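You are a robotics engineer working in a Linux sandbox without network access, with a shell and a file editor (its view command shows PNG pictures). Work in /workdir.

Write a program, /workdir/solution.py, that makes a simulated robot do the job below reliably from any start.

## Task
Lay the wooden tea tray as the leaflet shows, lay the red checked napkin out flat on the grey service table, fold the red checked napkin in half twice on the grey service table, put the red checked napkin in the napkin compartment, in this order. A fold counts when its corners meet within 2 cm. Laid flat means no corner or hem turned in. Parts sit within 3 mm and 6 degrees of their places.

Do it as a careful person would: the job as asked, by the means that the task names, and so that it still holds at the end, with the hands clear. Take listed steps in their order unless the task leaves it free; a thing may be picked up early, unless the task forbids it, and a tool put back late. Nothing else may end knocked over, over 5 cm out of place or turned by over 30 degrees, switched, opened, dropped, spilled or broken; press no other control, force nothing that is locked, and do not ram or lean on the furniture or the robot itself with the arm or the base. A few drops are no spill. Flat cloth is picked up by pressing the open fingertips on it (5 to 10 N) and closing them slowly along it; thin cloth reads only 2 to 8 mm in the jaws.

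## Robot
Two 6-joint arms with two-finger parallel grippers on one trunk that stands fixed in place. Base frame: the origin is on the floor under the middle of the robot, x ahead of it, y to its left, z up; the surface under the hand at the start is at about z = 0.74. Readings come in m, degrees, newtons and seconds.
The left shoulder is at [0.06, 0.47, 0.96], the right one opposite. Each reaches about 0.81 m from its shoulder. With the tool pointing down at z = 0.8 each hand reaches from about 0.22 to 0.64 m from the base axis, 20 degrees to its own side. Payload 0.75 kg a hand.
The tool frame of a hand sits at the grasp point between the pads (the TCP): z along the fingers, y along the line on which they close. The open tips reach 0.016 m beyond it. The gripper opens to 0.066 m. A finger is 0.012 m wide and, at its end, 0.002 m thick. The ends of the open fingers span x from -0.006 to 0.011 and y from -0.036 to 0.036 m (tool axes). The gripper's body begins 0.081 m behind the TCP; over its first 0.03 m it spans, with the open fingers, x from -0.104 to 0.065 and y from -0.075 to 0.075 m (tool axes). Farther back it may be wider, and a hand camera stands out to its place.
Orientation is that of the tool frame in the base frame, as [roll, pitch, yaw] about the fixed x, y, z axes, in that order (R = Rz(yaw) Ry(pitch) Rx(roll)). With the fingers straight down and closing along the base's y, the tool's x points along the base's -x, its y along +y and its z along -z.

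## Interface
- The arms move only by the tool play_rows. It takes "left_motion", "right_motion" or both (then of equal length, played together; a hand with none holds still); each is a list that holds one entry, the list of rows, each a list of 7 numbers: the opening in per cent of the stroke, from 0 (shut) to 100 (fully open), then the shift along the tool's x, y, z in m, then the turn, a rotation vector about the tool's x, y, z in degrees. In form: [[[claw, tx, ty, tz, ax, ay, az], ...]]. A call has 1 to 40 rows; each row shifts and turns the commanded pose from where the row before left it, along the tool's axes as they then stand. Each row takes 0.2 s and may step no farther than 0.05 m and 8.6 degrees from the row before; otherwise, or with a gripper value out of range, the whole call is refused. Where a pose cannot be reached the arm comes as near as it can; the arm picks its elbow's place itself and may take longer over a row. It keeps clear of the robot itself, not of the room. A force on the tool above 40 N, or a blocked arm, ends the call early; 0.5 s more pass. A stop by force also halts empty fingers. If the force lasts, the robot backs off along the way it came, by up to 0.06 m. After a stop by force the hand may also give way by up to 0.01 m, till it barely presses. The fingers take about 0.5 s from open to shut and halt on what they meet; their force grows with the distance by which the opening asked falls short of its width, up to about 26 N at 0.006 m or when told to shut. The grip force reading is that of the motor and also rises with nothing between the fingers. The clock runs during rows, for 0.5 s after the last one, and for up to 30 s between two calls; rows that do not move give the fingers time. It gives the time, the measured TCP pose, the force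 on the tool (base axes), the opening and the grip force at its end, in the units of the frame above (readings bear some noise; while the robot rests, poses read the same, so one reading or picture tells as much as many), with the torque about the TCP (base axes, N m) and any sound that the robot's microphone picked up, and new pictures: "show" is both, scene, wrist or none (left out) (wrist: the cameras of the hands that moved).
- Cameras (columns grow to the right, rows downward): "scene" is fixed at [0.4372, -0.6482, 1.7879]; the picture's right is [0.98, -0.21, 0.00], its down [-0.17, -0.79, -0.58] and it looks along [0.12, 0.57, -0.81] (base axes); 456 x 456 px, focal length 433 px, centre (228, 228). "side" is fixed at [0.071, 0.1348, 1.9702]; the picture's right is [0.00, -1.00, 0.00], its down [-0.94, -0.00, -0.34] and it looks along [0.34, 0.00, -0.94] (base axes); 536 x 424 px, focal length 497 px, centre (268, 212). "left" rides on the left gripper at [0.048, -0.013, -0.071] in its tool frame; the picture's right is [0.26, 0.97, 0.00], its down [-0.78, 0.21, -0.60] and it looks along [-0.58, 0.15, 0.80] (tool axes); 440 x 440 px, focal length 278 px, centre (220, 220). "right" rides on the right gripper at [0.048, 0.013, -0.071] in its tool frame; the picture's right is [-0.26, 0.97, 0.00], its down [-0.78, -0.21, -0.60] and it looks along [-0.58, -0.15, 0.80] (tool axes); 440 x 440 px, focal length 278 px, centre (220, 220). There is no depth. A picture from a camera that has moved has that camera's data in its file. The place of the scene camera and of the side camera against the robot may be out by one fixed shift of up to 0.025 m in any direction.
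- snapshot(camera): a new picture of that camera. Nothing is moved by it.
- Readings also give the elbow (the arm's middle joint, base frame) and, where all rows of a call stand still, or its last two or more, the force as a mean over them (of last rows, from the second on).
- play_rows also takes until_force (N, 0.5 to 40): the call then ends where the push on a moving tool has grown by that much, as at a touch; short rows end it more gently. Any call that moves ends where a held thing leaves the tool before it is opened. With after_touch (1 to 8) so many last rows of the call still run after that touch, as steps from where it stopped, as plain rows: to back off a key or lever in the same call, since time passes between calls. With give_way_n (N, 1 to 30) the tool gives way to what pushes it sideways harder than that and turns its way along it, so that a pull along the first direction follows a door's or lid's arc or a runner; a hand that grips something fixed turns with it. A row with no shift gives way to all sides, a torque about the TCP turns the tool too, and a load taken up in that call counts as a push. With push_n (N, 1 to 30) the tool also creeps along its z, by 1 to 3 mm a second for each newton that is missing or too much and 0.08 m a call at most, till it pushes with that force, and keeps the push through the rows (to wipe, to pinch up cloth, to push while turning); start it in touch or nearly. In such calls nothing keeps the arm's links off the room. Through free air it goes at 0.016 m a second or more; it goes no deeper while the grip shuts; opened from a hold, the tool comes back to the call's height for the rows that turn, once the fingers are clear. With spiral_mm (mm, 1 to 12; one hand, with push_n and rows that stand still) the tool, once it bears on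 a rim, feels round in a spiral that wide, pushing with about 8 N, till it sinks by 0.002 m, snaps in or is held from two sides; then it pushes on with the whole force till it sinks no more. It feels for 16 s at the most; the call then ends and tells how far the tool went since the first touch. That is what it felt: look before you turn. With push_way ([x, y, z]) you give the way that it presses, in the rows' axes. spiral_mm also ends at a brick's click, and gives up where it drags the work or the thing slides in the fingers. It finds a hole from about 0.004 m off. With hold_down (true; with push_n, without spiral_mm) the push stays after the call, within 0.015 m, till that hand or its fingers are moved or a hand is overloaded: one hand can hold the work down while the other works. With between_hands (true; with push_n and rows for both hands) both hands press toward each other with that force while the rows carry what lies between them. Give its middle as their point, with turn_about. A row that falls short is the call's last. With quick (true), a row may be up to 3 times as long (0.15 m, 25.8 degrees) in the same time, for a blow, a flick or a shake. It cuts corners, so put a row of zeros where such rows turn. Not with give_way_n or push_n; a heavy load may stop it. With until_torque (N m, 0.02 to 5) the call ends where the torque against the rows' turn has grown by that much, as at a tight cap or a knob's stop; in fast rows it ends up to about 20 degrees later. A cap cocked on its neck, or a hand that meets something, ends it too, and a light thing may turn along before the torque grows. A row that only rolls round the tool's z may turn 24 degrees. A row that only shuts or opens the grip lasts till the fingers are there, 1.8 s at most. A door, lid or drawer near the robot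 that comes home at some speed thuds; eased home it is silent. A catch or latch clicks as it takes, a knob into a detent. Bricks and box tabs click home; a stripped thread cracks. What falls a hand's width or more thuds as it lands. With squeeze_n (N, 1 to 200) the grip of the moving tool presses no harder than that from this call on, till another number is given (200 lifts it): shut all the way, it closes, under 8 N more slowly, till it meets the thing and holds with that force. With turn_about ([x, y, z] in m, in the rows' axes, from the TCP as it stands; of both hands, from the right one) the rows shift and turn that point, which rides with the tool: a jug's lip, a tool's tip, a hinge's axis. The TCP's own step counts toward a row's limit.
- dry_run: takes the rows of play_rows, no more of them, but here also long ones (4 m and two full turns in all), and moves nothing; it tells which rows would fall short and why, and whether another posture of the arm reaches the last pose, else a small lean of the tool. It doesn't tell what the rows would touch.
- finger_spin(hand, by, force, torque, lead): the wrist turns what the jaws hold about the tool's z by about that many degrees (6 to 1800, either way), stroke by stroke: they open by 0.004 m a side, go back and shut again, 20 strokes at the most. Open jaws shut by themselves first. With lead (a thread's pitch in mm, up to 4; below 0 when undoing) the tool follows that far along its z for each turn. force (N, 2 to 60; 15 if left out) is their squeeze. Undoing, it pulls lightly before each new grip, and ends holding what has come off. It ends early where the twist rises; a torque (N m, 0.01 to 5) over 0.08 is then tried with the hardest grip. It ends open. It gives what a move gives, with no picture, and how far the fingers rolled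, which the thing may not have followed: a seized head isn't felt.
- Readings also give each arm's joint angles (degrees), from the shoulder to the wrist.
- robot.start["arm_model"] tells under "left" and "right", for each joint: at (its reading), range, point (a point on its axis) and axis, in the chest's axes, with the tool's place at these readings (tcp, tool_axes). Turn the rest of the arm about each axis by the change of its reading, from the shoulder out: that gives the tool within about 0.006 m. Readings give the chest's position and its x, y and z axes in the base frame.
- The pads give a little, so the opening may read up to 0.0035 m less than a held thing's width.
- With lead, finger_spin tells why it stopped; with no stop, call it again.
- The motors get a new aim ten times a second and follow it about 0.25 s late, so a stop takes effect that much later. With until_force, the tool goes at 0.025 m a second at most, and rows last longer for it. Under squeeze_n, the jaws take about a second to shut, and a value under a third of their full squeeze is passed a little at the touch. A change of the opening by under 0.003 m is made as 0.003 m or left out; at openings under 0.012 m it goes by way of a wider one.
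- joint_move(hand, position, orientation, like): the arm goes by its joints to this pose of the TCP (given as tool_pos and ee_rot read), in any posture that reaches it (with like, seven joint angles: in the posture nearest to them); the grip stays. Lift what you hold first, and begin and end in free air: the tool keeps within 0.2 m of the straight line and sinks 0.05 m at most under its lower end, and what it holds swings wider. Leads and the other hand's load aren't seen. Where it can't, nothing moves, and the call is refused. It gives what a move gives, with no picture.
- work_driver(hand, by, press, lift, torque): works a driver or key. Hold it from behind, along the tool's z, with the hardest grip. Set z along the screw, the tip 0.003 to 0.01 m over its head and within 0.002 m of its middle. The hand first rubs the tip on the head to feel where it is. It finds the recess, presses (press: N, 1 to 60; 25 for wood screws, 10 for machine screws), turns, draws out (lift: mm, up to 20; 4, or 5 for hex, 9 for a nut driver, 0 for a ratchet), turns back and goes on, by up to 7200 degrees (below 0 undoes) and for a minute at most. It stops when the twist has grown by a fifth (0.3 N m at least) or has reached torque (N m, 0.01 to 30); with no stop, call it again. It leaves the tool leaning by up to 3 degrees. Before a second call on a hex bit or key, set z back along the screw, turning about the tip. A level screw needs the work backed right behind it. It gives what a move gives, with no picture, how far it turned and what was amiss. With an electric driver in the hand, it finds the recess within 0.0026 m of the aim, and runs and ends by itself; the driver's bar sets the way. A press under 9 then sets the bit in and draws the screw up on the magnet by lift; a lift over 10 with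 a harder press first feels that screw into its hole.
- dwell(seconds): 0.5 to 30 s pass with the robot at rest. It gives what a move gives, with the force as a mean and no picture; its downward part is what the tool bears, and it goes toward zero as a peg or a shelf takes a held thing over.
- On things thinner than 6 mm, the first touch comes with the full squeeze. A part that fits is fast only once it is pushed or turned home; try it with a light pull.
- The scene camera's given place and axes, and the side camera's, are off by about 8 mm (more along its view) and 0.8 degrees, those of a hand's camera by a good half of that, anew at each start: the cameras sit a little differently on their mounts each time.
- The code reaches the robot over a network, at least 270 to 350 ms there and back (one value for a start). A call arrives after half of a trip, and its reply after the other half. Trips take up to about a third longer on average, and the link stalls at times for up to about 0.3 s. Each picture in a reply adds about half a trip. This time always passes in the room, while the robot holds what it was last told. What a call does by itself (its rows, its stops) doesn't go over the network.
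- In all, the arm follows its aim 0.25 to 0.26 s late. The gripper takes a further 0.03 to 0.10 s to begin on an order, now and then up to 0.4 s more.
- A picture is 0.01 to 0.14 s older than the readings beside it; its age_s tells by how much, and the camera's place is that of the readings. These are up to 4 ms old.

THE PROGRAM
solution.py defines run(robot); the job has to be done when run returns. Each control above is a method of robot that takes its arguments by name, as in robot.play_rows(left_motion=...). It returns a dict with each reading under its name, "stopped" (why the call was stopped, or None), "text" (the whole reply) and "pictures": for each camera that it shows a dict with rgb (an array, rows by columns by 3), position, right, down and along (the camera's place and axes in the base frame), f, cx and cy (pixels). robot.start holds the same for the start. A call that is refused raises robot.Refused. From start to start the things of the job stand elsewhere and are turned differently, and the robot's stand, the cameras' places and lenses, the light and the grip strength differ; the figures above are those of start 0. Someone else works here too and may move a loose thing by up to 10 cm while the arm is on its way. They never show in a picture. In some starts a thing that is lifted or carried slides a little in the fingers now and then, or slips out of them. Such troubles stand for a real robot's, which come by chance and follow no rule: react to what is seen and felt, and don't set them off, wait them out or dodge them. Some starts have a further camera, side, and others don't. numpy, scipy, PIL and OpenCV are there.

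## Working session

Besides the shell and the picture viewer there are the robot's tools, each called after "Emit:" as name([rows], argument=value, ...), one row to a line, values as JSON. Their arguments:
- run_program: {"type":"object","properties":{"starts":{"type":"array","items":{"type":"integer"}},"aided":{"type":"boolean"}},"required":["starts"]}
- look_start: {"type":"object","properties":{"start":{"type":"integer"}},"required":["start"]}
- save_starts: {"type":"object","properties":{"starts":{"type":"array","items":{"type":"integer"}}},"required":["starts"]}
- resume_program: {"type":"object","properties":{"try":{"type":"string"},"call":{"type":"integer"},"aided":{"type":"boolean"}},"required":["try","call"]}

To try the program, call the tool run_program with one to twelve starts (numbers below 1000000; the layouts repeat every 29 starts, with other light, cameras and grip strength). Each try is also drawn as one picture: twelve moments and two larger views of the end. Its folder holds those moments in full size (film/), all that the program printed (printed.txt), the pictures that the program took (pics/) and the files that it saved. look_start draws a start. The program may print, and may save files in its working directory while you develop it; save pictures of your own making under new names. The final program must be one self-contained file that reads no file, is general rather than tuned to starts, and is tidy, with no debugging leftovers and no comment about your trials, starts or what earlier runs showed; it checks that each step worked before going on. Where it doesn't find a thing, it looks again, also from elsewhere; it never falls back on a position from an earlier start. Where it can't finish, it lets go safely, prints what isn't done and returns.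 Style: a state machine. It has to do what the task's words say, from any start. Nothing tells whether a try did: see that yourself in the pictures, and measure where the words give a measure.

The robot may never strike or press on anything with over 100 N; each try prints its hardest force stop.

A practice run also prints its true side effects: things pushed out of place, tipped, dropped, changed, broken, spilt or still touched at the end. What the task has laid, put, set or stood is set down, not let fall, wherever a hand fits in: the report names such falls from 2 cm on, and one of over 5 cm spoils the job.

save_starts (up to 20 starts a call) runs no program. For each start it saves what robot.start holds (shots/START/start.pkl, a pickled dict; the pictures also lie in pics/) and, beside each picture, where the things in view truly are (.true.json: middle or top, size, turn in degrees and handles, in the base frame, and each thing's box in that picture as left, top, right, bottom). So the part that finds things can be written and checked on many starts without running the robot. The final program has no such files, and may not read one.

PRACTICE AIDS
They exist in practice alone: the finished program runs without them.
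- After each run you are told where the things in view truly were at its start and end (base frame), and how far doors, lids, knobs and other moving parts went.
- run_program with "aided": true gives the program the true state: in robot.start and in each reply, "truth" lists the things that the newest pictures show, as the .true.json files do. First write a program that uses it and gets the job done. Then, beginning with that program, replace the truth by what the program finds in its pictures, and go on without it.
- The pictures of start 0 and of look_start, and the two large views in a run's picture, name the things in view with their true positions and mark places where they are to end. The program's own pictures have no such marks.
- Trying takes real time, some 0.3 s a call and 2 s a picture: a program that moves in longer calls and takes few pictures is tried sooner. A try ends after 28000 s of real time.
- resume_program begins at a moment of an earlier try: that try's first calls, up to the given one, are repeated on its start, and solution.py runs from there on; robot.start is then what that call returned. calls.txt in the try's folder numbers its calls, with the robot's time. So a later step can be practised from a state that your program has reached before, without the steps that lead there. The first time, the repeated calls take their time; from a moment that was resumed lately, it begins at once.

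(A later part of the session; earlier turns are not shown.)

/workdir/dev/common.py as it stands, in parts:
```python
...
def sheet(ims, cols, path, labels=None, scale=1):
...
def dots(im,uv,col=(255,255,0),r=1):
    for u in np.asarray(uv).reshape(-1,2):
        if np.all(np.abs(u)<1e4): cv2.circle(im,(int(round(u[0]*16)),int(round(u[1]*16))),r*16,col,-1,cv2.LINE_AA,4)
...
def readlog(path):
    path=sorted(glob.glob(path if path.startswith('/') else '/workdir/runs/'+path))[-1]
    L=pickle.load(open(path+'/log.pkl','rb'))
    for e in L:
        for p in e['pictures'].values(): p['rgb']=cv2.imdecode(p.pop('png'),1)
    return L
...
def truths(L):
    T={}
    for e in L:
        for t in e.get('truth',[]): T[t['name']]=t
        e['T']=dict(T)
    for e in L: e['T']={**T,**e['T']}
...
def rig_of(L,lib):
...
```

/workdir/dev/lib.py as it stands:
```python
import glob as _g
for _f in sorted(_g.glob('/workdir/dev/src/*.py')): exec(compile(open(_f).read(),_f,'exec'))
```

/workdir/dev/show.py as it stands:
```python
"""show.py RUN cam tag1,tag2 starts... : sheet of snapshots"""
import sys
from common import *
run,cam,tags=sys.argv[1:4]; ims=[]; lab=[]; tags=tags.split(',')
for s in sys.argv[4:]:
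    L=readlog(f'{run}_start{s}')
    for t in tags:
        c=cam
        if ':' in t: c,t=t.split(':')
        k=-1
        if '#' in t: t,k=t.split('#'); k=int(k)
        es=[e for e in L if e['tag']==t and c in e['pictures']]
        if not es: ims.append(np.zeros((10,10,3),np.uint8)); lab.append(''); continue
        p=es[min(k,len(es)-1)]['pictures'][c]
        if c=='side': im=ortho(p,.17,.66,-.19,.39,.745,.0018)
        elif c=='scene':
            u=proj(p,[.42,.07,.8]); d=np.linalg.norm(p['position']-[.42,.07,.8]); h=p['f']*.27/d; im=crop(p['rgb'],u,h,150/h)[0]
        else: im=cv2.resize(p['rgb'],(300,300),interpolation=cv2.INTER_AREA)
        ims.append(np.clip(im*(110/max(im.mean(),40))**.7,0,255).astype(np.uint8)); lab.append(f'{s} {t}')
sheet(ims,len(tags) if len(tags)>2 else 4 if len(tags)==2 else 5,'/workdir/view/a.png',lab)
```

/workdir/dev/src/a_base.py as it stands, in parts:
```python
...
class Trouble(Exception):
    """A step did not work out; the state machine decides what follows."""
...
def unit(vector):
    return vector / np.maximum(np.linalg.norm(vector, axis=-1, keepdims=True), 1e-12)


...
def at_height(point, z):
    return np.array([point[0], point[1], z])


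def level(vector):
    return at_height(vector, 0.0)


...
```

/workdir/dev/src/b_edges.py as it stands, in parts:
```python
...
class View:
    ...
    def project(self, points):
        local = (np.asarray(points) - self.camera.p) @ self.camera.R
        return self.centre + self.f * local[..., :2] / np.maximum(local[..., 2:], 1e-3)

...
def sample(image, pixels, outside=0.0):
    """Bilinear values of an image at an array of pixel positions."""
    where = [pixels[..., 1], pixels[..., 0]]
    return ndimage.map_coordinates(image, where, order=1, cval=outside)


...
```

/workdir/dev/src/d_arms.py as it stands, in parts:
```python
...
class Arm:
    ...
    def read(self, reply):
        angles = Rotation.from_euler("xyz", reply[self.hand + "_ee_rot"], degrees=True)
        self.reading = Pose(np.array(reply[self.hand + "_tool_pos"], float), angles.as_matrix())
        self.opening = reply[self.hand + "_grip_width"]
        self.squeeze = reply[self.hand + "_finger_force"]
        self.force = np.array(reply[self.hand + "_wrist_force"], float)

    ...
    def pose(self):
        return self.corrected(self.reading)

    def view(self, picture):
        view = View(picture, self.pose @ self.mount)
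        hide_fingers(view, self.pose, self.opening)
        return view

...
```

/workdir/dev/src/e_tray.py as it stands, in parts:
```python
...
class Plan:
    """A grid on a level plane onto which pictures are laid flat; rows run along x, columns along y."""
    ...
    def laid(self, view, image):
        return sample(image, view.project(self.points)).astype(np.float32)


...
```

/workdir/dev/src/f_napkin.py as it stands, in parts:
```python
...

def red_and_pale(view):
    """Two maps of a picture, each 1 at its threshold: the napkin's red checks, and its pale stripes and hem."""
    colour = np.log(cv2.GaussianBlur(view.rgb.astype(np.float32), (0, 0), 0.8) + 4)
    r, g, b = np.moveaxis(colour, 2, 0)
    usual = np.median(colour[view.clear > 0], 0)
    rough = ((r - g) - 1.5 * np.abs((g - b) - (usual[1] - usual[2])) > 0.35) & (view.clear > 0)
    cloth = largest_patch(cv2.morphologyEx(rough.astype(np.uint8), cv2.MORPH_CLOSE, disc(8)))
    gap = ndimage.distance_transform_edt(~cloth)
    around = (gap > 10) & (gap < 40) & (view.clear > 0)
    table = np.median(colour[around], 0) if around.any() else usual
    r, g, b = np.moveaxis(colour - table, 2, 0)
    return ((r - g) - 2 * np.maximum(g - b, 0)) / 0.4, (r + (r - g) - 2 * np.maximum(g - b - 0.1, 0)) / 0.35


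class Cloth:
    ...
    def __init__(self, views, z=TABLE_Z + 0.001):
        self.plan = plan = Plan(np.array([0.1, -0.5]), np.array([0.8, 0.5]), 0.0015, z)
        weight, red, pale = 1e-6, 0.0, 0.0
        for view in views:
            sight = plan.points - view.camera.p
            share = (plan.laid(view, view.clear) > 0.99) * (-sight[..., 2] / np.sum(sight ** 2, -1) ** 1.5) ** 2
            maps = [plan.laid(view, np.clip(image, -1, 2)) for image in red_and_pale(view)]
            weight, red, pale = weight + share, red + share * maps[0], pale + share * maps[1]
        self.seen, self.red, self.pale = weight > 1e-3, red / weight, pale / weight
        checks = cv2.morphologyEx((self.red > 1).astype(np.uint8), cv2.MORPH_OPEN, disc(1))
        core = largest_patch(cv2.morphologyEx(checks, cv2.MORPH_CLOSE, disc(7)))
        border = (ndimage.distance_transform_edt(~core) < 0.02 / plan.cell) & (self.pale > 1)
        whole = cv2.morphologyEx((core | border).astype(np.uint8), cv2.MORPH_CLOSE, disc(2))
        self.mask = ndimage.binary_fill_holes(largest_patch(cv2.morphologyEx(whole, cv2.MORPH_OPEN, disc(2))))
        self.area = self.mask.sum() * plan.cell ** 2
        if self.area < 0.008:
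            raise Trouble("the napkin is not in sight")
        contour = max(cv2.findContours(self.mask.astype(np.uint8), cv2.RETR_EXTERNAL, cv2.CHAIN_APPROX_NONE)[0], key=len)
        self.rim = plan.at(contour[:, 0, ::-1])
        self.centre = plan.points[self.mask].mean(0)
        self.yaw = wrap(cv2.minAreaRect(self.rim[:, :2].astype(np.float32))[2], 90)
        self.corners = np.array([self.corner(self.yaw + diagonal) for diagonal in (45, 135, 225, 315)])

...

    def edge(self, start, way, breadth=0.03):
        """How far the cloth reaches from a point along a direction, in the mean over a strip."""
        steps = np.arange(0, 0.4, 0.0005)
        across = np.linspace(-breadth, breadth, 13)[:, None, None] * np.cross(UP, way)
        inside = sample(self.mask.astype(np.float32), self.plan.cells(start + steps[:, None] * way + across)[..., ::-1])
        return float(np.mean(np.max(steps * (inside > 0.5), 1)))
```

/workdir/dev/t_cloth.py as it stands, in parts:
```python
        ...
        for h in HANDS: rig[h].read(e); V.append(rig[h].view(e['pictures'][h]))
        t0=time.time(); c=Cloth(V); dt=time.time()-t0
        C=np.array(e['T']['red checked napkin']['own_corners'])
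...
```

View /workdir/view/a.png

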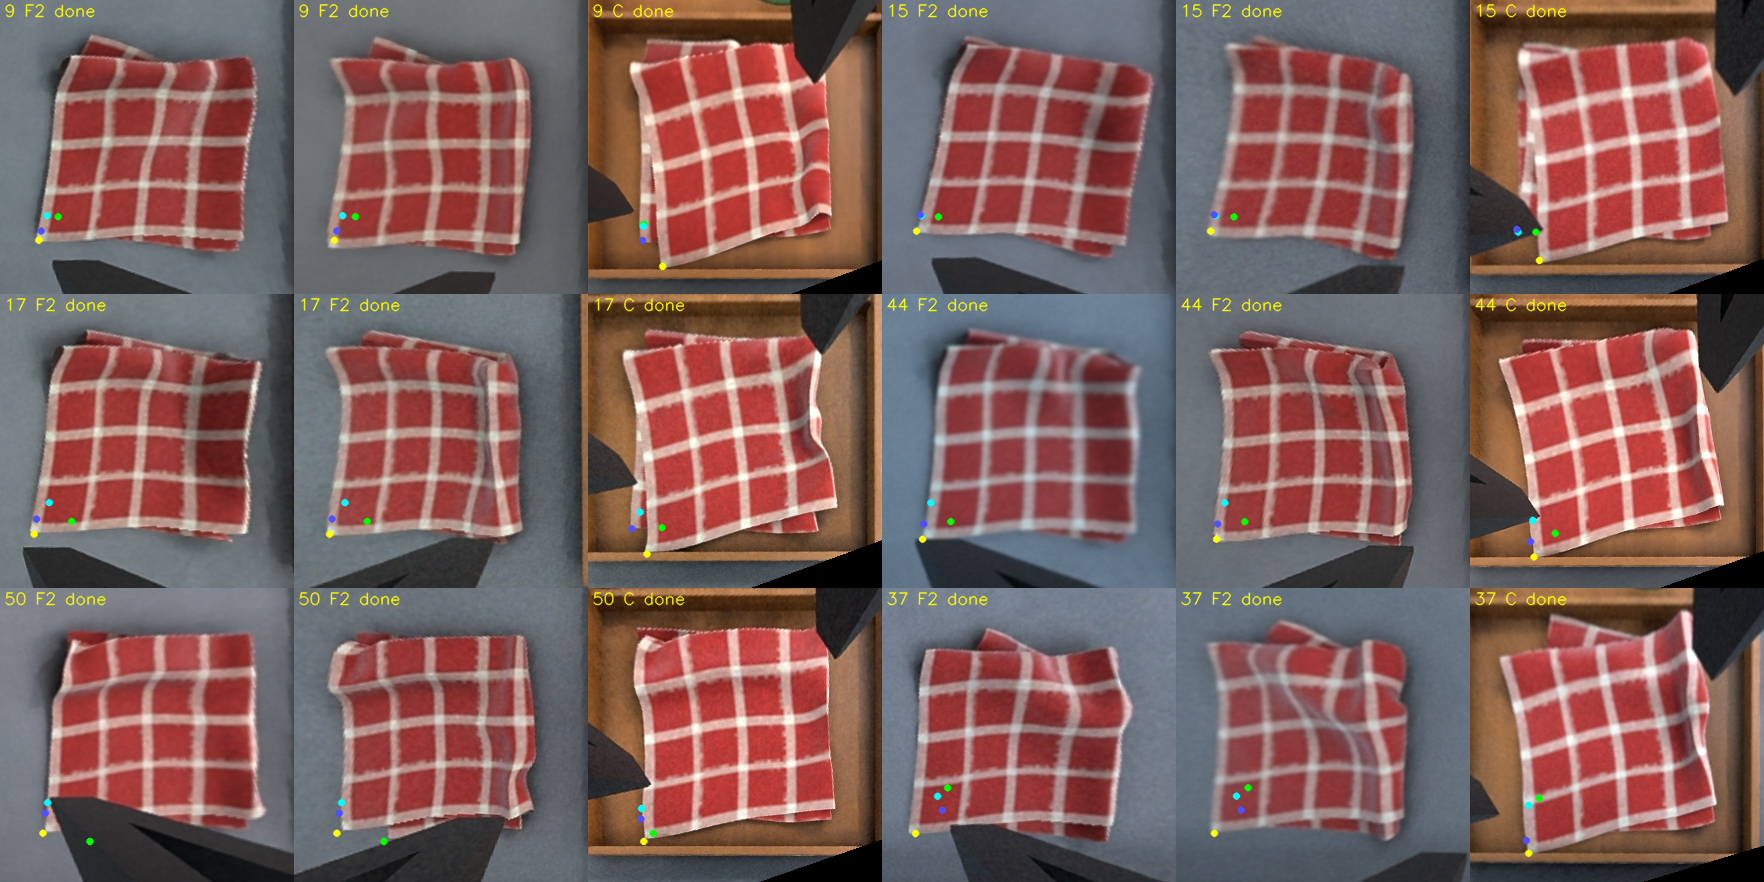

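```bash
cd /workdir/dev; cat > resid.py <<'E'
import sys
from common import *
from lib import *
run=sys.argv[1]
def tips(rig,e):
    for h in HANDS: rig[h].read(e)
    return [rig[h].pose(TIP) for h in HANDS]
def refl(P,a,b):
    u=unit(level(b-a)); n=np.cross(UP,u); return P-2*((P-a)@n)[:,None]*n
for s in sys.argv[2:]:
    L=readlog(f'{run}_start{s}'); truths(L); rig=rig_of(L,globals()); C=lambda e:np.array(e['T']['red checked napkin']['own_corners'])
    last=lambda t:[e for e in L if e['tag']==t][-1]; out=s
    for pin,before,low,done,pairs in(('pinch','start','F1 low','F1 done',((0,3),(1,2))),('pinch2','F1 done','F2 low','F2 done',((0,1),(3,2)))):
        try: e=[e for e in L if e['tag']==pin and 'push_n' in e['kw']][0]; A,B=tips(rig,e); a,b=tips(rig,last(low)); C1=C(last(done))
        except IndexError: continue
        C0=C(last(before)); u=unit(level(A-B)); n=np.cross(UP,u); u1=unit(level(a-b)); n1=np.cross(UP,u1)
        loc=lambda P,o,u,n:np.c_[(P-o)@u,np.abs((P-o)@n)]*1000
        P0=loc(C0,B,u,n); P1=loc(C1,b,u1,n1)
        out+=f'  {pin}: pred '+str(np.round([P0[i]-P0[j] for i,j in pairs]).astype(int).tolist())+' resid '+str(np.round([P1[i]-P1[j]-P0[i]+P0[j] for i,j in pairs]).astype(int).tolist())
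        if pin=='pinch2': out+=' each '+str(np.round(P1-P0).astype(int).tolist())
    print(out)
E
python3 resid.py 011 8 9 15 17 21 25 37 38 44 46 50 54; python3 resid.py 010 37 8 9 17 21
```

```text
8  pinch: pred [[5, 9], [5, 4]] resid [[4, 2], [2, -1]]  pinch2: pred [[-20, 1], [-12, -14]] resid [[25, 18], [9, 91]] each [[-5, -27], [-30, -45], [74, -68], [83, 23]]
9  pinch: pred [[5, 4], [6, 1]] resid [[-1, 9], [-1, 2]]  pinch2: pred [[-21, -2], [-11, -8]] resid [[0, 18], [-3, 13]] each [[10, -13], [10, -31], [8, -25], [5, -13]]
15  pinch: pred [[4, 6], [4, 1]] resid [[0, 6], [0, 3]]  pinch2: pred [[-16, 1], [-8, -6]] resid [[4, 18], [9, 7]] each [[24, -19], [21, -37], [17, -25], [27, -18]]
17  pinch: pred [[8, 7], [8, 9]] resid [[-3, 5], [-3, -7]]  pinch2: pred [[-10, 0], [0, -9]] resid [[-2, 32], [-14, 19]] each [[-1, -25], [1, -56], [14, -41], [-1, -22]]
21  pinch: pred [[1, 21], [2, 12]] resid [[2, -10], [2, -8]]  pinch2: pred [[-17, 9], [-10, 1]] resid [[25, 37], [-68, 72]] each [[16, -2], [-9, -38], [201, -30], [133, 42]]
25  pinch: pred [[9, 4], [8, 7]] resid [[16, 20], [-2, -9]]  pinch2: pred [[-10, 14], [17, -16]] resid [[13, 11], [-9, 31]] each [[17, -15], [4, -27], [102, -10], [92, 21]]
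37  pinch: pred [[9, 8], [9, 13]] resid [[16, 18], [-4, -14]]  pinch2: pred [[-19, 3], [10, -26]] resid [[-25, 19], [-21, 20]] each [[-19, -31], [6, -50], [-1, -47], [-22, -27]]
38  pinch: pred [[12, 7], [13, 20]] resid [[-7, 4], [-8, -19]]  pinch2: pred [[-15, 1], [-4, -9]] resid [[4, 35], [-24, 29]] each [[5, -30], [1, -64], [193, -10], [170, 19]]
44  pinch: pred [[3, 9], [3, 3]] resid [[1, -3], [0, -1]]  pinch2: pred [[-20, 2], [-15, -5]] resid [[4, 21], [-4, 10]] each [[2, -18], [-2, -40], [12, -25], [8, -15]]
46  pinch: pred [[8, 12], [9, 16]] resid [[-4, -6], [-4, -15]]  pinch2: pred [[-12, 5], [-7, -4]] resid [[18, 35], [20, 71]] each [[-1, -21], [-19, -56], [78, -53], [97, 17]]
50  pinch: pred [[-2, 31], [-1, 15]] resid [[7, -24], [6, -8]]  pinch2: pred [[-14, 7], [-13, -2]] resid [[20, 33], [4, 4]] each [[-3, -20], [-23, -53], [3, -21], [6, -18]]
54  pinch: pred [[6, 9], [5, 7]] resid [[-2, 2], [-1, -8]]  pinch2: pred [[-13, 9], [-2, 1]] resid [[7, -3], [126, 2]] each [[21, -22], [13, -20], [64, 8], [190, 10]]
37  pinch: pred [[8, 6], [8, 7]] resid [[-2, -13], [-3, -23]]  pinch2: pred [[-17, 13], [-25, 4]] resid [[16, -6], [24, -6]] each [[-1, -25], [-18, -19], [-15, -27], [9, -33]]
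8  pinch: pred [[9, 4], [9, 8]] resid [[-1, -5], [-2, -10]]  pinch2: pred [[-22, 18], [-23, 3]] resid [[-44, 124], [-12, 7]] each [[-160, 26], [-115, -98], [7, -24], [-5, -17]]
9  pinch: pred [[6, 5], [7, 5]] resid [[1, -6], [-1, -9]]  pinch2: pred [[-16, 13], [-19, 1]] resid [[2, 94], [16, 12]] each [[-190, 24], [-192, -70], [-10, -40], [6, -27]]
17  pinch: pred [[11, 2], [12, 11]] resid [[-3, -8], [-3, -16]]  pinch2: pred [[-18, 17], [-17, 1]] resid [[25, 84], [21, 11]] each [[-126, 34], [-150, -50], [-9, -33], [12, -21]]
21  pinch: pred [[5, 6], [6, 4]] resid [[4, -17], [2, -8]]  pinch2: pred [[-20, 17], [-13, 0]] resid [[39, 61], [22, 2]] each [[-82, 24], [-120, -38], [3, -35], [25, -33]]
```

```bash
cd /workdir/dev; python3 - <<'E'
from common import *
from lib import *
for s in (9,15,17,44,50):
    L=readlog(f'011_start{s}'); truths(L); rig=rig_of(L,globals()); C0=None; prev=None
    for e in L:
        if e['tag'] in('F2 low','sweep','C hang','C low','C done') and 'truth' in e and e['truth'] and e['call']=='play_rows' and e['pictures']:
            C=np.array(e['T']['red checked napkin']['own_corners'])[:,:2]; rig['right'].read(e); t=rig['right'].pose(TIP)
            print(s,e['tag'],'w%.1f'%(e['right_grip_width']*1000),'tip',np.round(t*1000).astype(int),'mean',np.round(C.mean(0)*1000).astype(int),np.round((C-C.mean(0))*1000).astype(int).tolist())
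E
python3 show.py 011 right "sweep#0,sweep#1,sweep#2,sweep#3,C hang,C low" 9 15 44
```

```text
9 F2 low w3.2 tip [312 -48 753] mean [323  93] [[-11, 6], [7, -11], [8, 0], [-4, 5]]
9 sweep w44.8 tip [377 -56 783] mean [322  92] [[-12, 7], [8, -10], [9, -1], [-4, 5]]
9 sweep w45.2 tip [376 -60 744] mean [322  92] [[-12, 7], [8, -10], [9, -1], [-4, 5]]
9 sweep w3.2 tip [383 -44 745] mean [321  87] [[-14, 1], [8, -9], [9, 2], [-3, 5]]
9 sweep w2.8 tip [380 -42 764] mean [322  89] [[-15, 1], [9, -9], [10, 2], [-3, 5]]
9 C hang w3.2 tip [ 368 -182  790] mean [290 -65] [[-21, -13], [12, 0], [11, 6], [-2, 6]]
9 C low w3.2 tip [ 367 -310  757] mean [ 294 -176] [[-23, -13], [13, 4], [11, 4], [-1, 4]]
9 C done w65.2 tip [ 301 -271  911] mean [ 294 -176] [[-23, -12], [13, 4], [11, 4], [-1, 5]]
15 F2 low w3.2 tip [307 -46 755] mean [329  92] [[-11, 7], [3, -14], [3, 2], [4, 4]]
15 sweep w44.8 tip [371 -78 782] mean [331  90] [[-10, 7], [2, -12], [3, 3], [4, 4]]
15 sweep w45.4 tip [373 -78 744] mean [331  90] [[-10, 7], [2, -12], [3, 3], [4, 4]]
15 sweep w2.6 tip [381 -60 744] mean [329  92] [[-13, 1], [3, -11], [4, 4], [5, 5]]
15 sweep w1.6 tip [380 -59 765] mean [329  92] [[-13, 1], [3, -11], [4, 4], [5, 6]]
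15 C hang w1.6 tip [ 368 -187  790] mean [294 -47] [[-18, -9], [7, -7], [5, 8], [6, 9]]
15 C low w1.6 tip [ 367 -326  755] mean [ 292 -175] [[-18, -10], [6, -7], [6, 8], [8, 8]]
15 C done w65.6 tip [ 293 -285  915] mean [ 292 -175] [[-18, -10], [6, -7], [6, 8], [8, 8]]
17 F2 low w2.0 tip [315 -45 755] mean [312  83] [[-12, 15], [-2, -22], [16, -3], [-3, 10]]
17 sweep w44.8 tip [377 -70 781] mean [311  80] [[-13, 12], [-2, -20], [14, -1], [0, 10]]
17 sweep w45.4 tip [375 -72 740] mean [311  80] [[-13, 12], [-2, -20], [14, -1], [0, 10]]
17 sweep w8.7 tip [379 -55 741] mean [302  72] [[-15, 10], [1, -21], [15, 0], [-1, 9]]
17 sweep w8.4 tip [377 -54 764] mean [302  71] [[-16, 7], [1, -19], [15, 2], [0, 11]]
17 C hang w8.4 tip [ 370 -183  790] mean [287 -62] [[-21, -4], [4, -16], [17, 5], [1, 13]]
17 C low w8.4 tip [ 370 -316  757] mean [ 289 -182] [[-20, -6], [3, -13], [16, 6], [2, 12]]
17 C done w65.5 tip [ 308 -277  914] mean [ 289 -182] [[-20, -6], [3, -13], [16, 6], [2, 12]]
44 F2 low w3.6 tip [315 -46 754] mean [312  93] [[-12, 9], [-1, -16], [16, 0], [-4, 7]]
44 sweep w44.9 tip [371 -65 780] mean [312  91] [[-15, 8], [0, -16], [16, 1], [-2, 7]]
44 sweep w45.6 tip [370 -66 744] mean [312  91] [[-15, 9], [0, -16], [16, 1], [-2, 7]]
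44 sweep w8.9 tip [376 -50 744] mean [309  85] [[-15, 7], [1, -15], [16, 2], [-2, 7]]
44 sweep w8.5 tip [373 -48 765] mean [308  84] [[-15, 8], [1, -15], [17, 2], [-3, 7]]
44 C hang w8.4 tip [ 368 -187  788] mean [288 -66] [[-15, 6], [4, -16], [16, 4], [-4, 7]]
44 C low w8.7 tip [ 368 -320  758] mean [ 286 -188] [[-16, 4], [4, -15], [15, 5], [-3, 7]]
44 C done w65.5 tip [ 296 -284  908] mean [ 286 -188] [[-16, 4], [4, -15], [15, 5], [-3, 7]]
50 F2 low w3.6 tip [327 -48 755] mean [295  84] [[-10, 12], [-16, -28], [17, 8], [8, 10]]
50 sweep w44.8 tip [372 -73 781] mean [295  84] [[-9, 12], [-16, -28], [17, 8], [8, 10]]
50 sweep w45.2 tip [370 -75 740] mean [295  84] [[-9, 12], [-16, -28], [17, 8], [8, 10]]
50 sweep w2.6 tip [374 -56 741] mean [295  81] [[-10, 8], [-16, -26], [17, 9], [8, 10]]
50 sweep w2.8 tip [371 -55 764] mean [295  82] [[-10, 8], [-16, -26], [17, 8], [8, 9]]
50 C hang w2.8 tip [ 369 -187  789] mean [286 -59] [[-12, 3], [-9, -16], [15, 6], [6, 6]]
50 C low w2.8 tip [ 369 -320  755] mean [ 290 -177] [[-13, 1], [-7, -7], [15, 2], [6, 3]]
50 C done w65.6 tip [ 304 -281  912] mean [ 290 -177] [[-13, 1], [-7, -7], [15, 3], [6, 3]]
```

View /workdir/view/a.png

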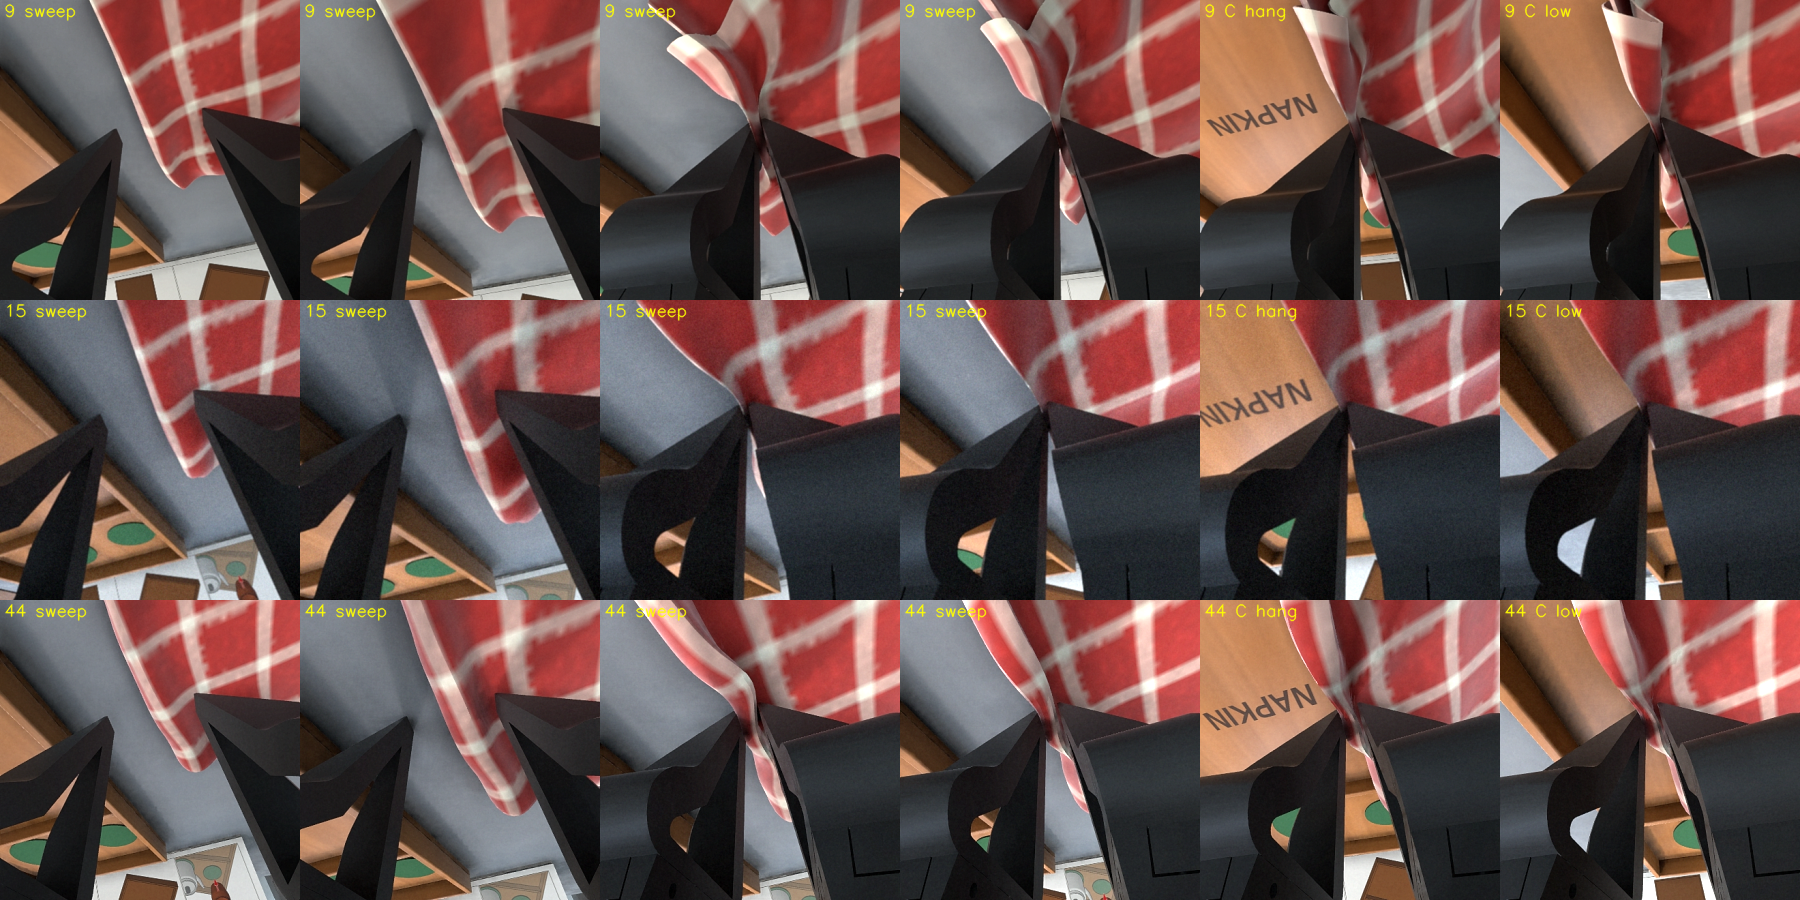

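```bash
cd /workdir/dev; python3 - <<'E'
from common import *
from lib import *
ims=[];lab=[]
for s in (8,9,15,17,21,25,37,38,44,46,50,54):
    L=readlog(f'011_start{s}'); truths(L); rig=rig_of(L,globals())
    es=[e for e in L if e['tag']=='pinch2' and 'right' in e['pictures']]
    press=[e for e in L if e['tag']=='pinch2' and 'push_n' in e['kw']]
    rig['right'].read(press[-2]); T=rig['right'].pose; w=rig['right'].opening
    pts=T([[x,y*w/2,.015] for x in(.0083,-.0016) for y in(1,-1)])
    rig['right'].read(es[0]); v=rig['right'].view(es[0]['pictures']['right'])
    im=v.rgb.copy(); dots(im,v.project([at_height(p,.742) for p in pts]),(0,255,0),2)
    ims.append(np.clip(im[40:260,70:370]*1.4,0,255).astype(np.uint8)); ims.append(np.clip(es[2]['pictures']['right']['rgb'][40:260,70:370]*1.4,0,255).astype(np.uint8)); lab+=[f'{s}','w%.1f'%(es[2]['right_grip_width']*1000)]
sheet(ims,6,'/workdir/view/a.png',lab)
E
```

```text
(no output)
```

View /workdir/view/a.png

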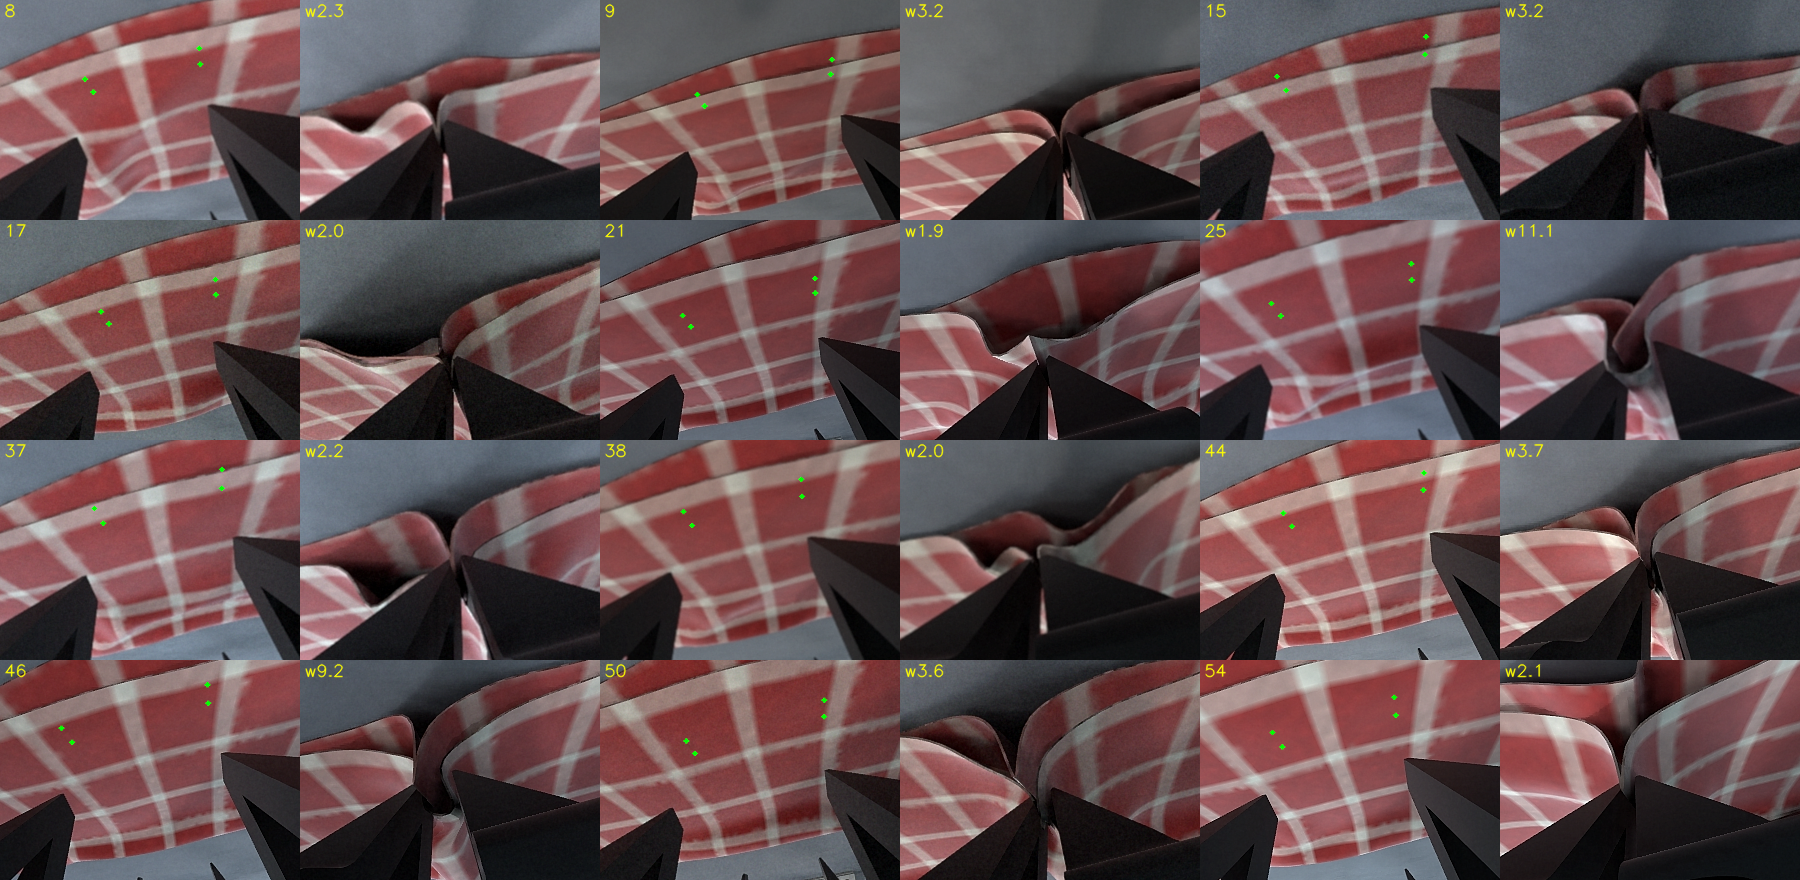

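```bash
cd /workdir/dev; python3 - <<'E'
s=open('src/f_napkin.py').read()
a=s.index('def red_and_pale'); b=s.index('        checks = cv2.morphologyEx((self.red')
s=s[:a]+'''def red_and_pale(view, plan, clear):
    """Two maps over a plan, each 1 at its threshold: the napkin's red checks, and its pale stripes and hem."""
    smooth = np.log(cv2.GaussianBlur(view.rgb.astype(np.float32), (0, 0), 0.8) + 4)
    pixels = view.project(plan.points)
    colour = np.dstack([sample(smooth[..., k], pixels) for k in range(3)])
    r, g, b = np.moveaxis(colour, 2, 0)
    rough = ((r - g) - 1.5 * np.maximum(g - b, 0) > 0.3) & clear
    gap = plan.cell * ndimage.distance_transform_edt(~(rough | ((r - b > 0.35) & clear)))
    around = (gap > 0.015) & (gap < 0.05) & clear
    table = np.median(colour[around], 0) if around.any() else np.full(3, np.median(g))
    r, g, b = np.moveaxis(colour - table, 2, 0)
    return ((r - g) - 2 * np.maximum(g - b, 0)) / 0.35, (r + (r - g) - 2 * np.maximum(g - b - 0.1, 0)) / 0.35


class Cloth:
    """The napkin's footprint on a level plane round a point, put together from one or more pictures."""

    def __init__(self, views, near, span=0.36, z=TABLE_Z + 0.001):
        self.plan = plan = Plan(near[:2] - span, near[:2] + span, 0.0015, z)
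        weight, red, pale = 1e-6, 0.0, 0.0
        for view in views:
            sight, clear = plan.points - view.camera.p, plan.laid(view, view.clear) > 0.99
            share = clear * (-sight[..., 2] / np.sum(sight ** 2, -1) ** 1.5) ** 2
            maps = np.clip(red_and_pale(view, plan, clear), -1, 2)
            weight, red, pale = weight + share, red + share * maps[0], pale + share * maps[1]
        self.seen, self.red, self.pale = weight > 1e-3, red / weight, pale / weight
'''+s[b:]
s=s.replace("self.area < 0.008","self.area < 0.001")
a=s.index('    def edge(')
s=s[:a]+'''    def edge(self, start, way, breadth=0.03):
        """How far the cloth reaches from a point along a direction, over those lines of a strip that end in view."""
        steps = np.arange(-0.04, 0.4, 0.0005)
        across = np.linspace(-breadth, breadth, 21)[:, None, None] * np.cross(UP, way)
        cells = self.plan.cells(start + steps[:, None] * way + across)[..., ::-1]
        inside = sample(self.mask.astype(np.float32), cells) > 0.5
        last = np.max(np.arange(len(steps)) * inside, 1)
        beyond = cells[np.arange(len(cells)), np.minimum(last + 10, len(steps) - 1)]
        valid = inside.any(1) & (sample(self.seen.astype(np.float32), beyond) > 0.99)
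        if valid.sum() < 4:
            raise Trouble("an edge of the napkin is hidden")
        return float(np.median(steps[last[valid]]))
'''
open('src/f_napkin.py','w').write(s)
s=open('t_cloth.py').read().replace("c=Cloth(V)","c=Cloth(V,np.array([.42,.05]))"); open('t_cloth.py','w').write(s)
E
python3 t_cloth.py 011 "start,F1 done" 8 9 17 21 25 44 | cut -c1-80; cp ../view/a.png ../view/b.png
python3 - <<'E'
from common import *
from lib import *
ims=[];lab=[]
for s in (8,15,21,25,44,54):
  L=readlog(f'011_start{s}'); truths(L); rig=rig_of(L,globals())
  for tag in('pinch','pinch2'):
    es=[e for e in L if e['tag']==tag and 'right' in e['pictures']]
    press=[e for e in L if e['tag']==tag and 'push_n' in e['kw']]
    for h in HANDS: rig[h].read(es[0])
    tips={h:at_height(rig[h].pose(TIP),.741) for h in HANDS}; mid=sum(tips.values())/2; out=f'{s} {tag}'
    for h in HANDS:
        rig[h].read(es[0]); v=rig[h].view(es[0]['pictures'][h]); c=Cloth([v],tips[h],.09); u=unit(tips[h]-mid)
        try: d=c.edge(tips[h],u,.025)
        except Trouble: d=-1
        rig[h].read(press[-2]); out+=' | %s edge %.1f slid %.1f side %.1f'%(h,d*1000,(rig[h].pose(TIP)-tips[h])@u*1000,(rig[h].pose(TIP)-tips[h])@np.cross(UP,u)*1000)
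        im=np.clip(1.4*np.dstack([c.plan.laid(v,v.rgb[...,k].astype(np.float32)) for k in range(3)]),0,255).astype(np.uint8); im=cv2.resize(im,None,fx=2,fy=2)
        dots(im,c.plan.cells(c.rim)[::3,::-1]*2+.5,(255,255,0),1); dots(im,c.plan.cells([tips[h],tips[h]+d*u])[:,::-1]*2+.5,(0,255,0),2)
        ims.append(im[::-1,::-1]); lab.append(f'{s} {tag} {h}')
    print(out)
sheet(ims,8,'/workdir/view/a.png',lab)
E
```

```text
8 start area 0.0984 [[3, 4], [-1, 2], [-5, -1], [0, 2]] 0.1s
8 F1 done area 0.0506 [[148, 9], [-1, 2], [-6, -2], [152, 27]] 0.1s
9 start area 0.0989 [[-1, 2], [-1, 3], [-3, 3], [-2, 2]] 0.1s
9 F1 done area 0.0506 [[146, 4], [0, 3], [-5, -4], [153, 18]] 0.1s
17 start area 0.0962 [[1, 0], [6, -1], [0, 1], [2, 2]] 0.1s
17 F1 done area 0.0503 [[146, 9], [1, 0], [-2, 1], [159, 22]] 0.1s
21 start area 0.0978 [[14, -6], [2, -10], [5, -3], [2, -2]] 0.1s
21 F1 done area 0.0499 [[147, 8], [0, -3], [-3, -4], [156, 18]] 0.1s
25 start area 0.0984 [[-6, -4], [-3, -5], [1, -4], [1, -4]] 0.1s
25 F1 done area 0.0494 [[127, 18], [-3, -3], [1, -4], [160, 9]] 0.1s
44 start area 0.1018 [[4, 0], [-1, -1], [-2, 0], [-3, -1]] 0.1s
44 F1 done area 0.0515 [[154, 6], [0, -2], [-3, -3], [157, 18]] 0.1s
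8 pinch | left edge 18.5 slid -4.0 side -2.1 | right edge 21.0 slid -2.0 side 5.1
8 pinch2 | left edge 9.0 slid 3.2 side -1.5 | right edge 18.5 slid -4.0 side -2.8
15 pinch | left edge 22.0 slid -1.8 side -4.3 | right edge 18.5 slid -4.6 side 2.0
15 pinch2 | left edge 6.0 slid -2.2 side 1.6 | right edge 9.0 slid -3.6 side -4.4
21 pinch | left edge 23.0 slid 0.2 side 0.1 | right edge 21.0 slid -2.1 side 0.9
21 pinch2 | left edge 15.5 slid 2.1 side -1.6 | right edge 31.5 slid -0.8 side -4.8
25 pinch | left edge 20.5 slid -0.9 side -3.7 | right edge 20.0 slid -5.2 side -0.7
25 pinch2 | left edge 7.5 slid -1.9 side 1.3 | right edge 32.3 slid -3.0 side -3.5
44 pinch | left edge 21.0 slid -1.6 side -5.1 | right edge 20.5 slid -1.9 side 6.0
44 pinch2 | left edge 12.0 slid 2.6 side 1.3 | right edge 23.0 slid -1.0 side -4.6
54 pinch | left edge 19.5 slid -1.4 side -3.9 | right edge 20.0 slid -1.0 side 2.3
54 pinch2 | left edge 8.5 slid 0.0 side 1.0 | right edge -1000.0 slid -2.3 side -2.4
```

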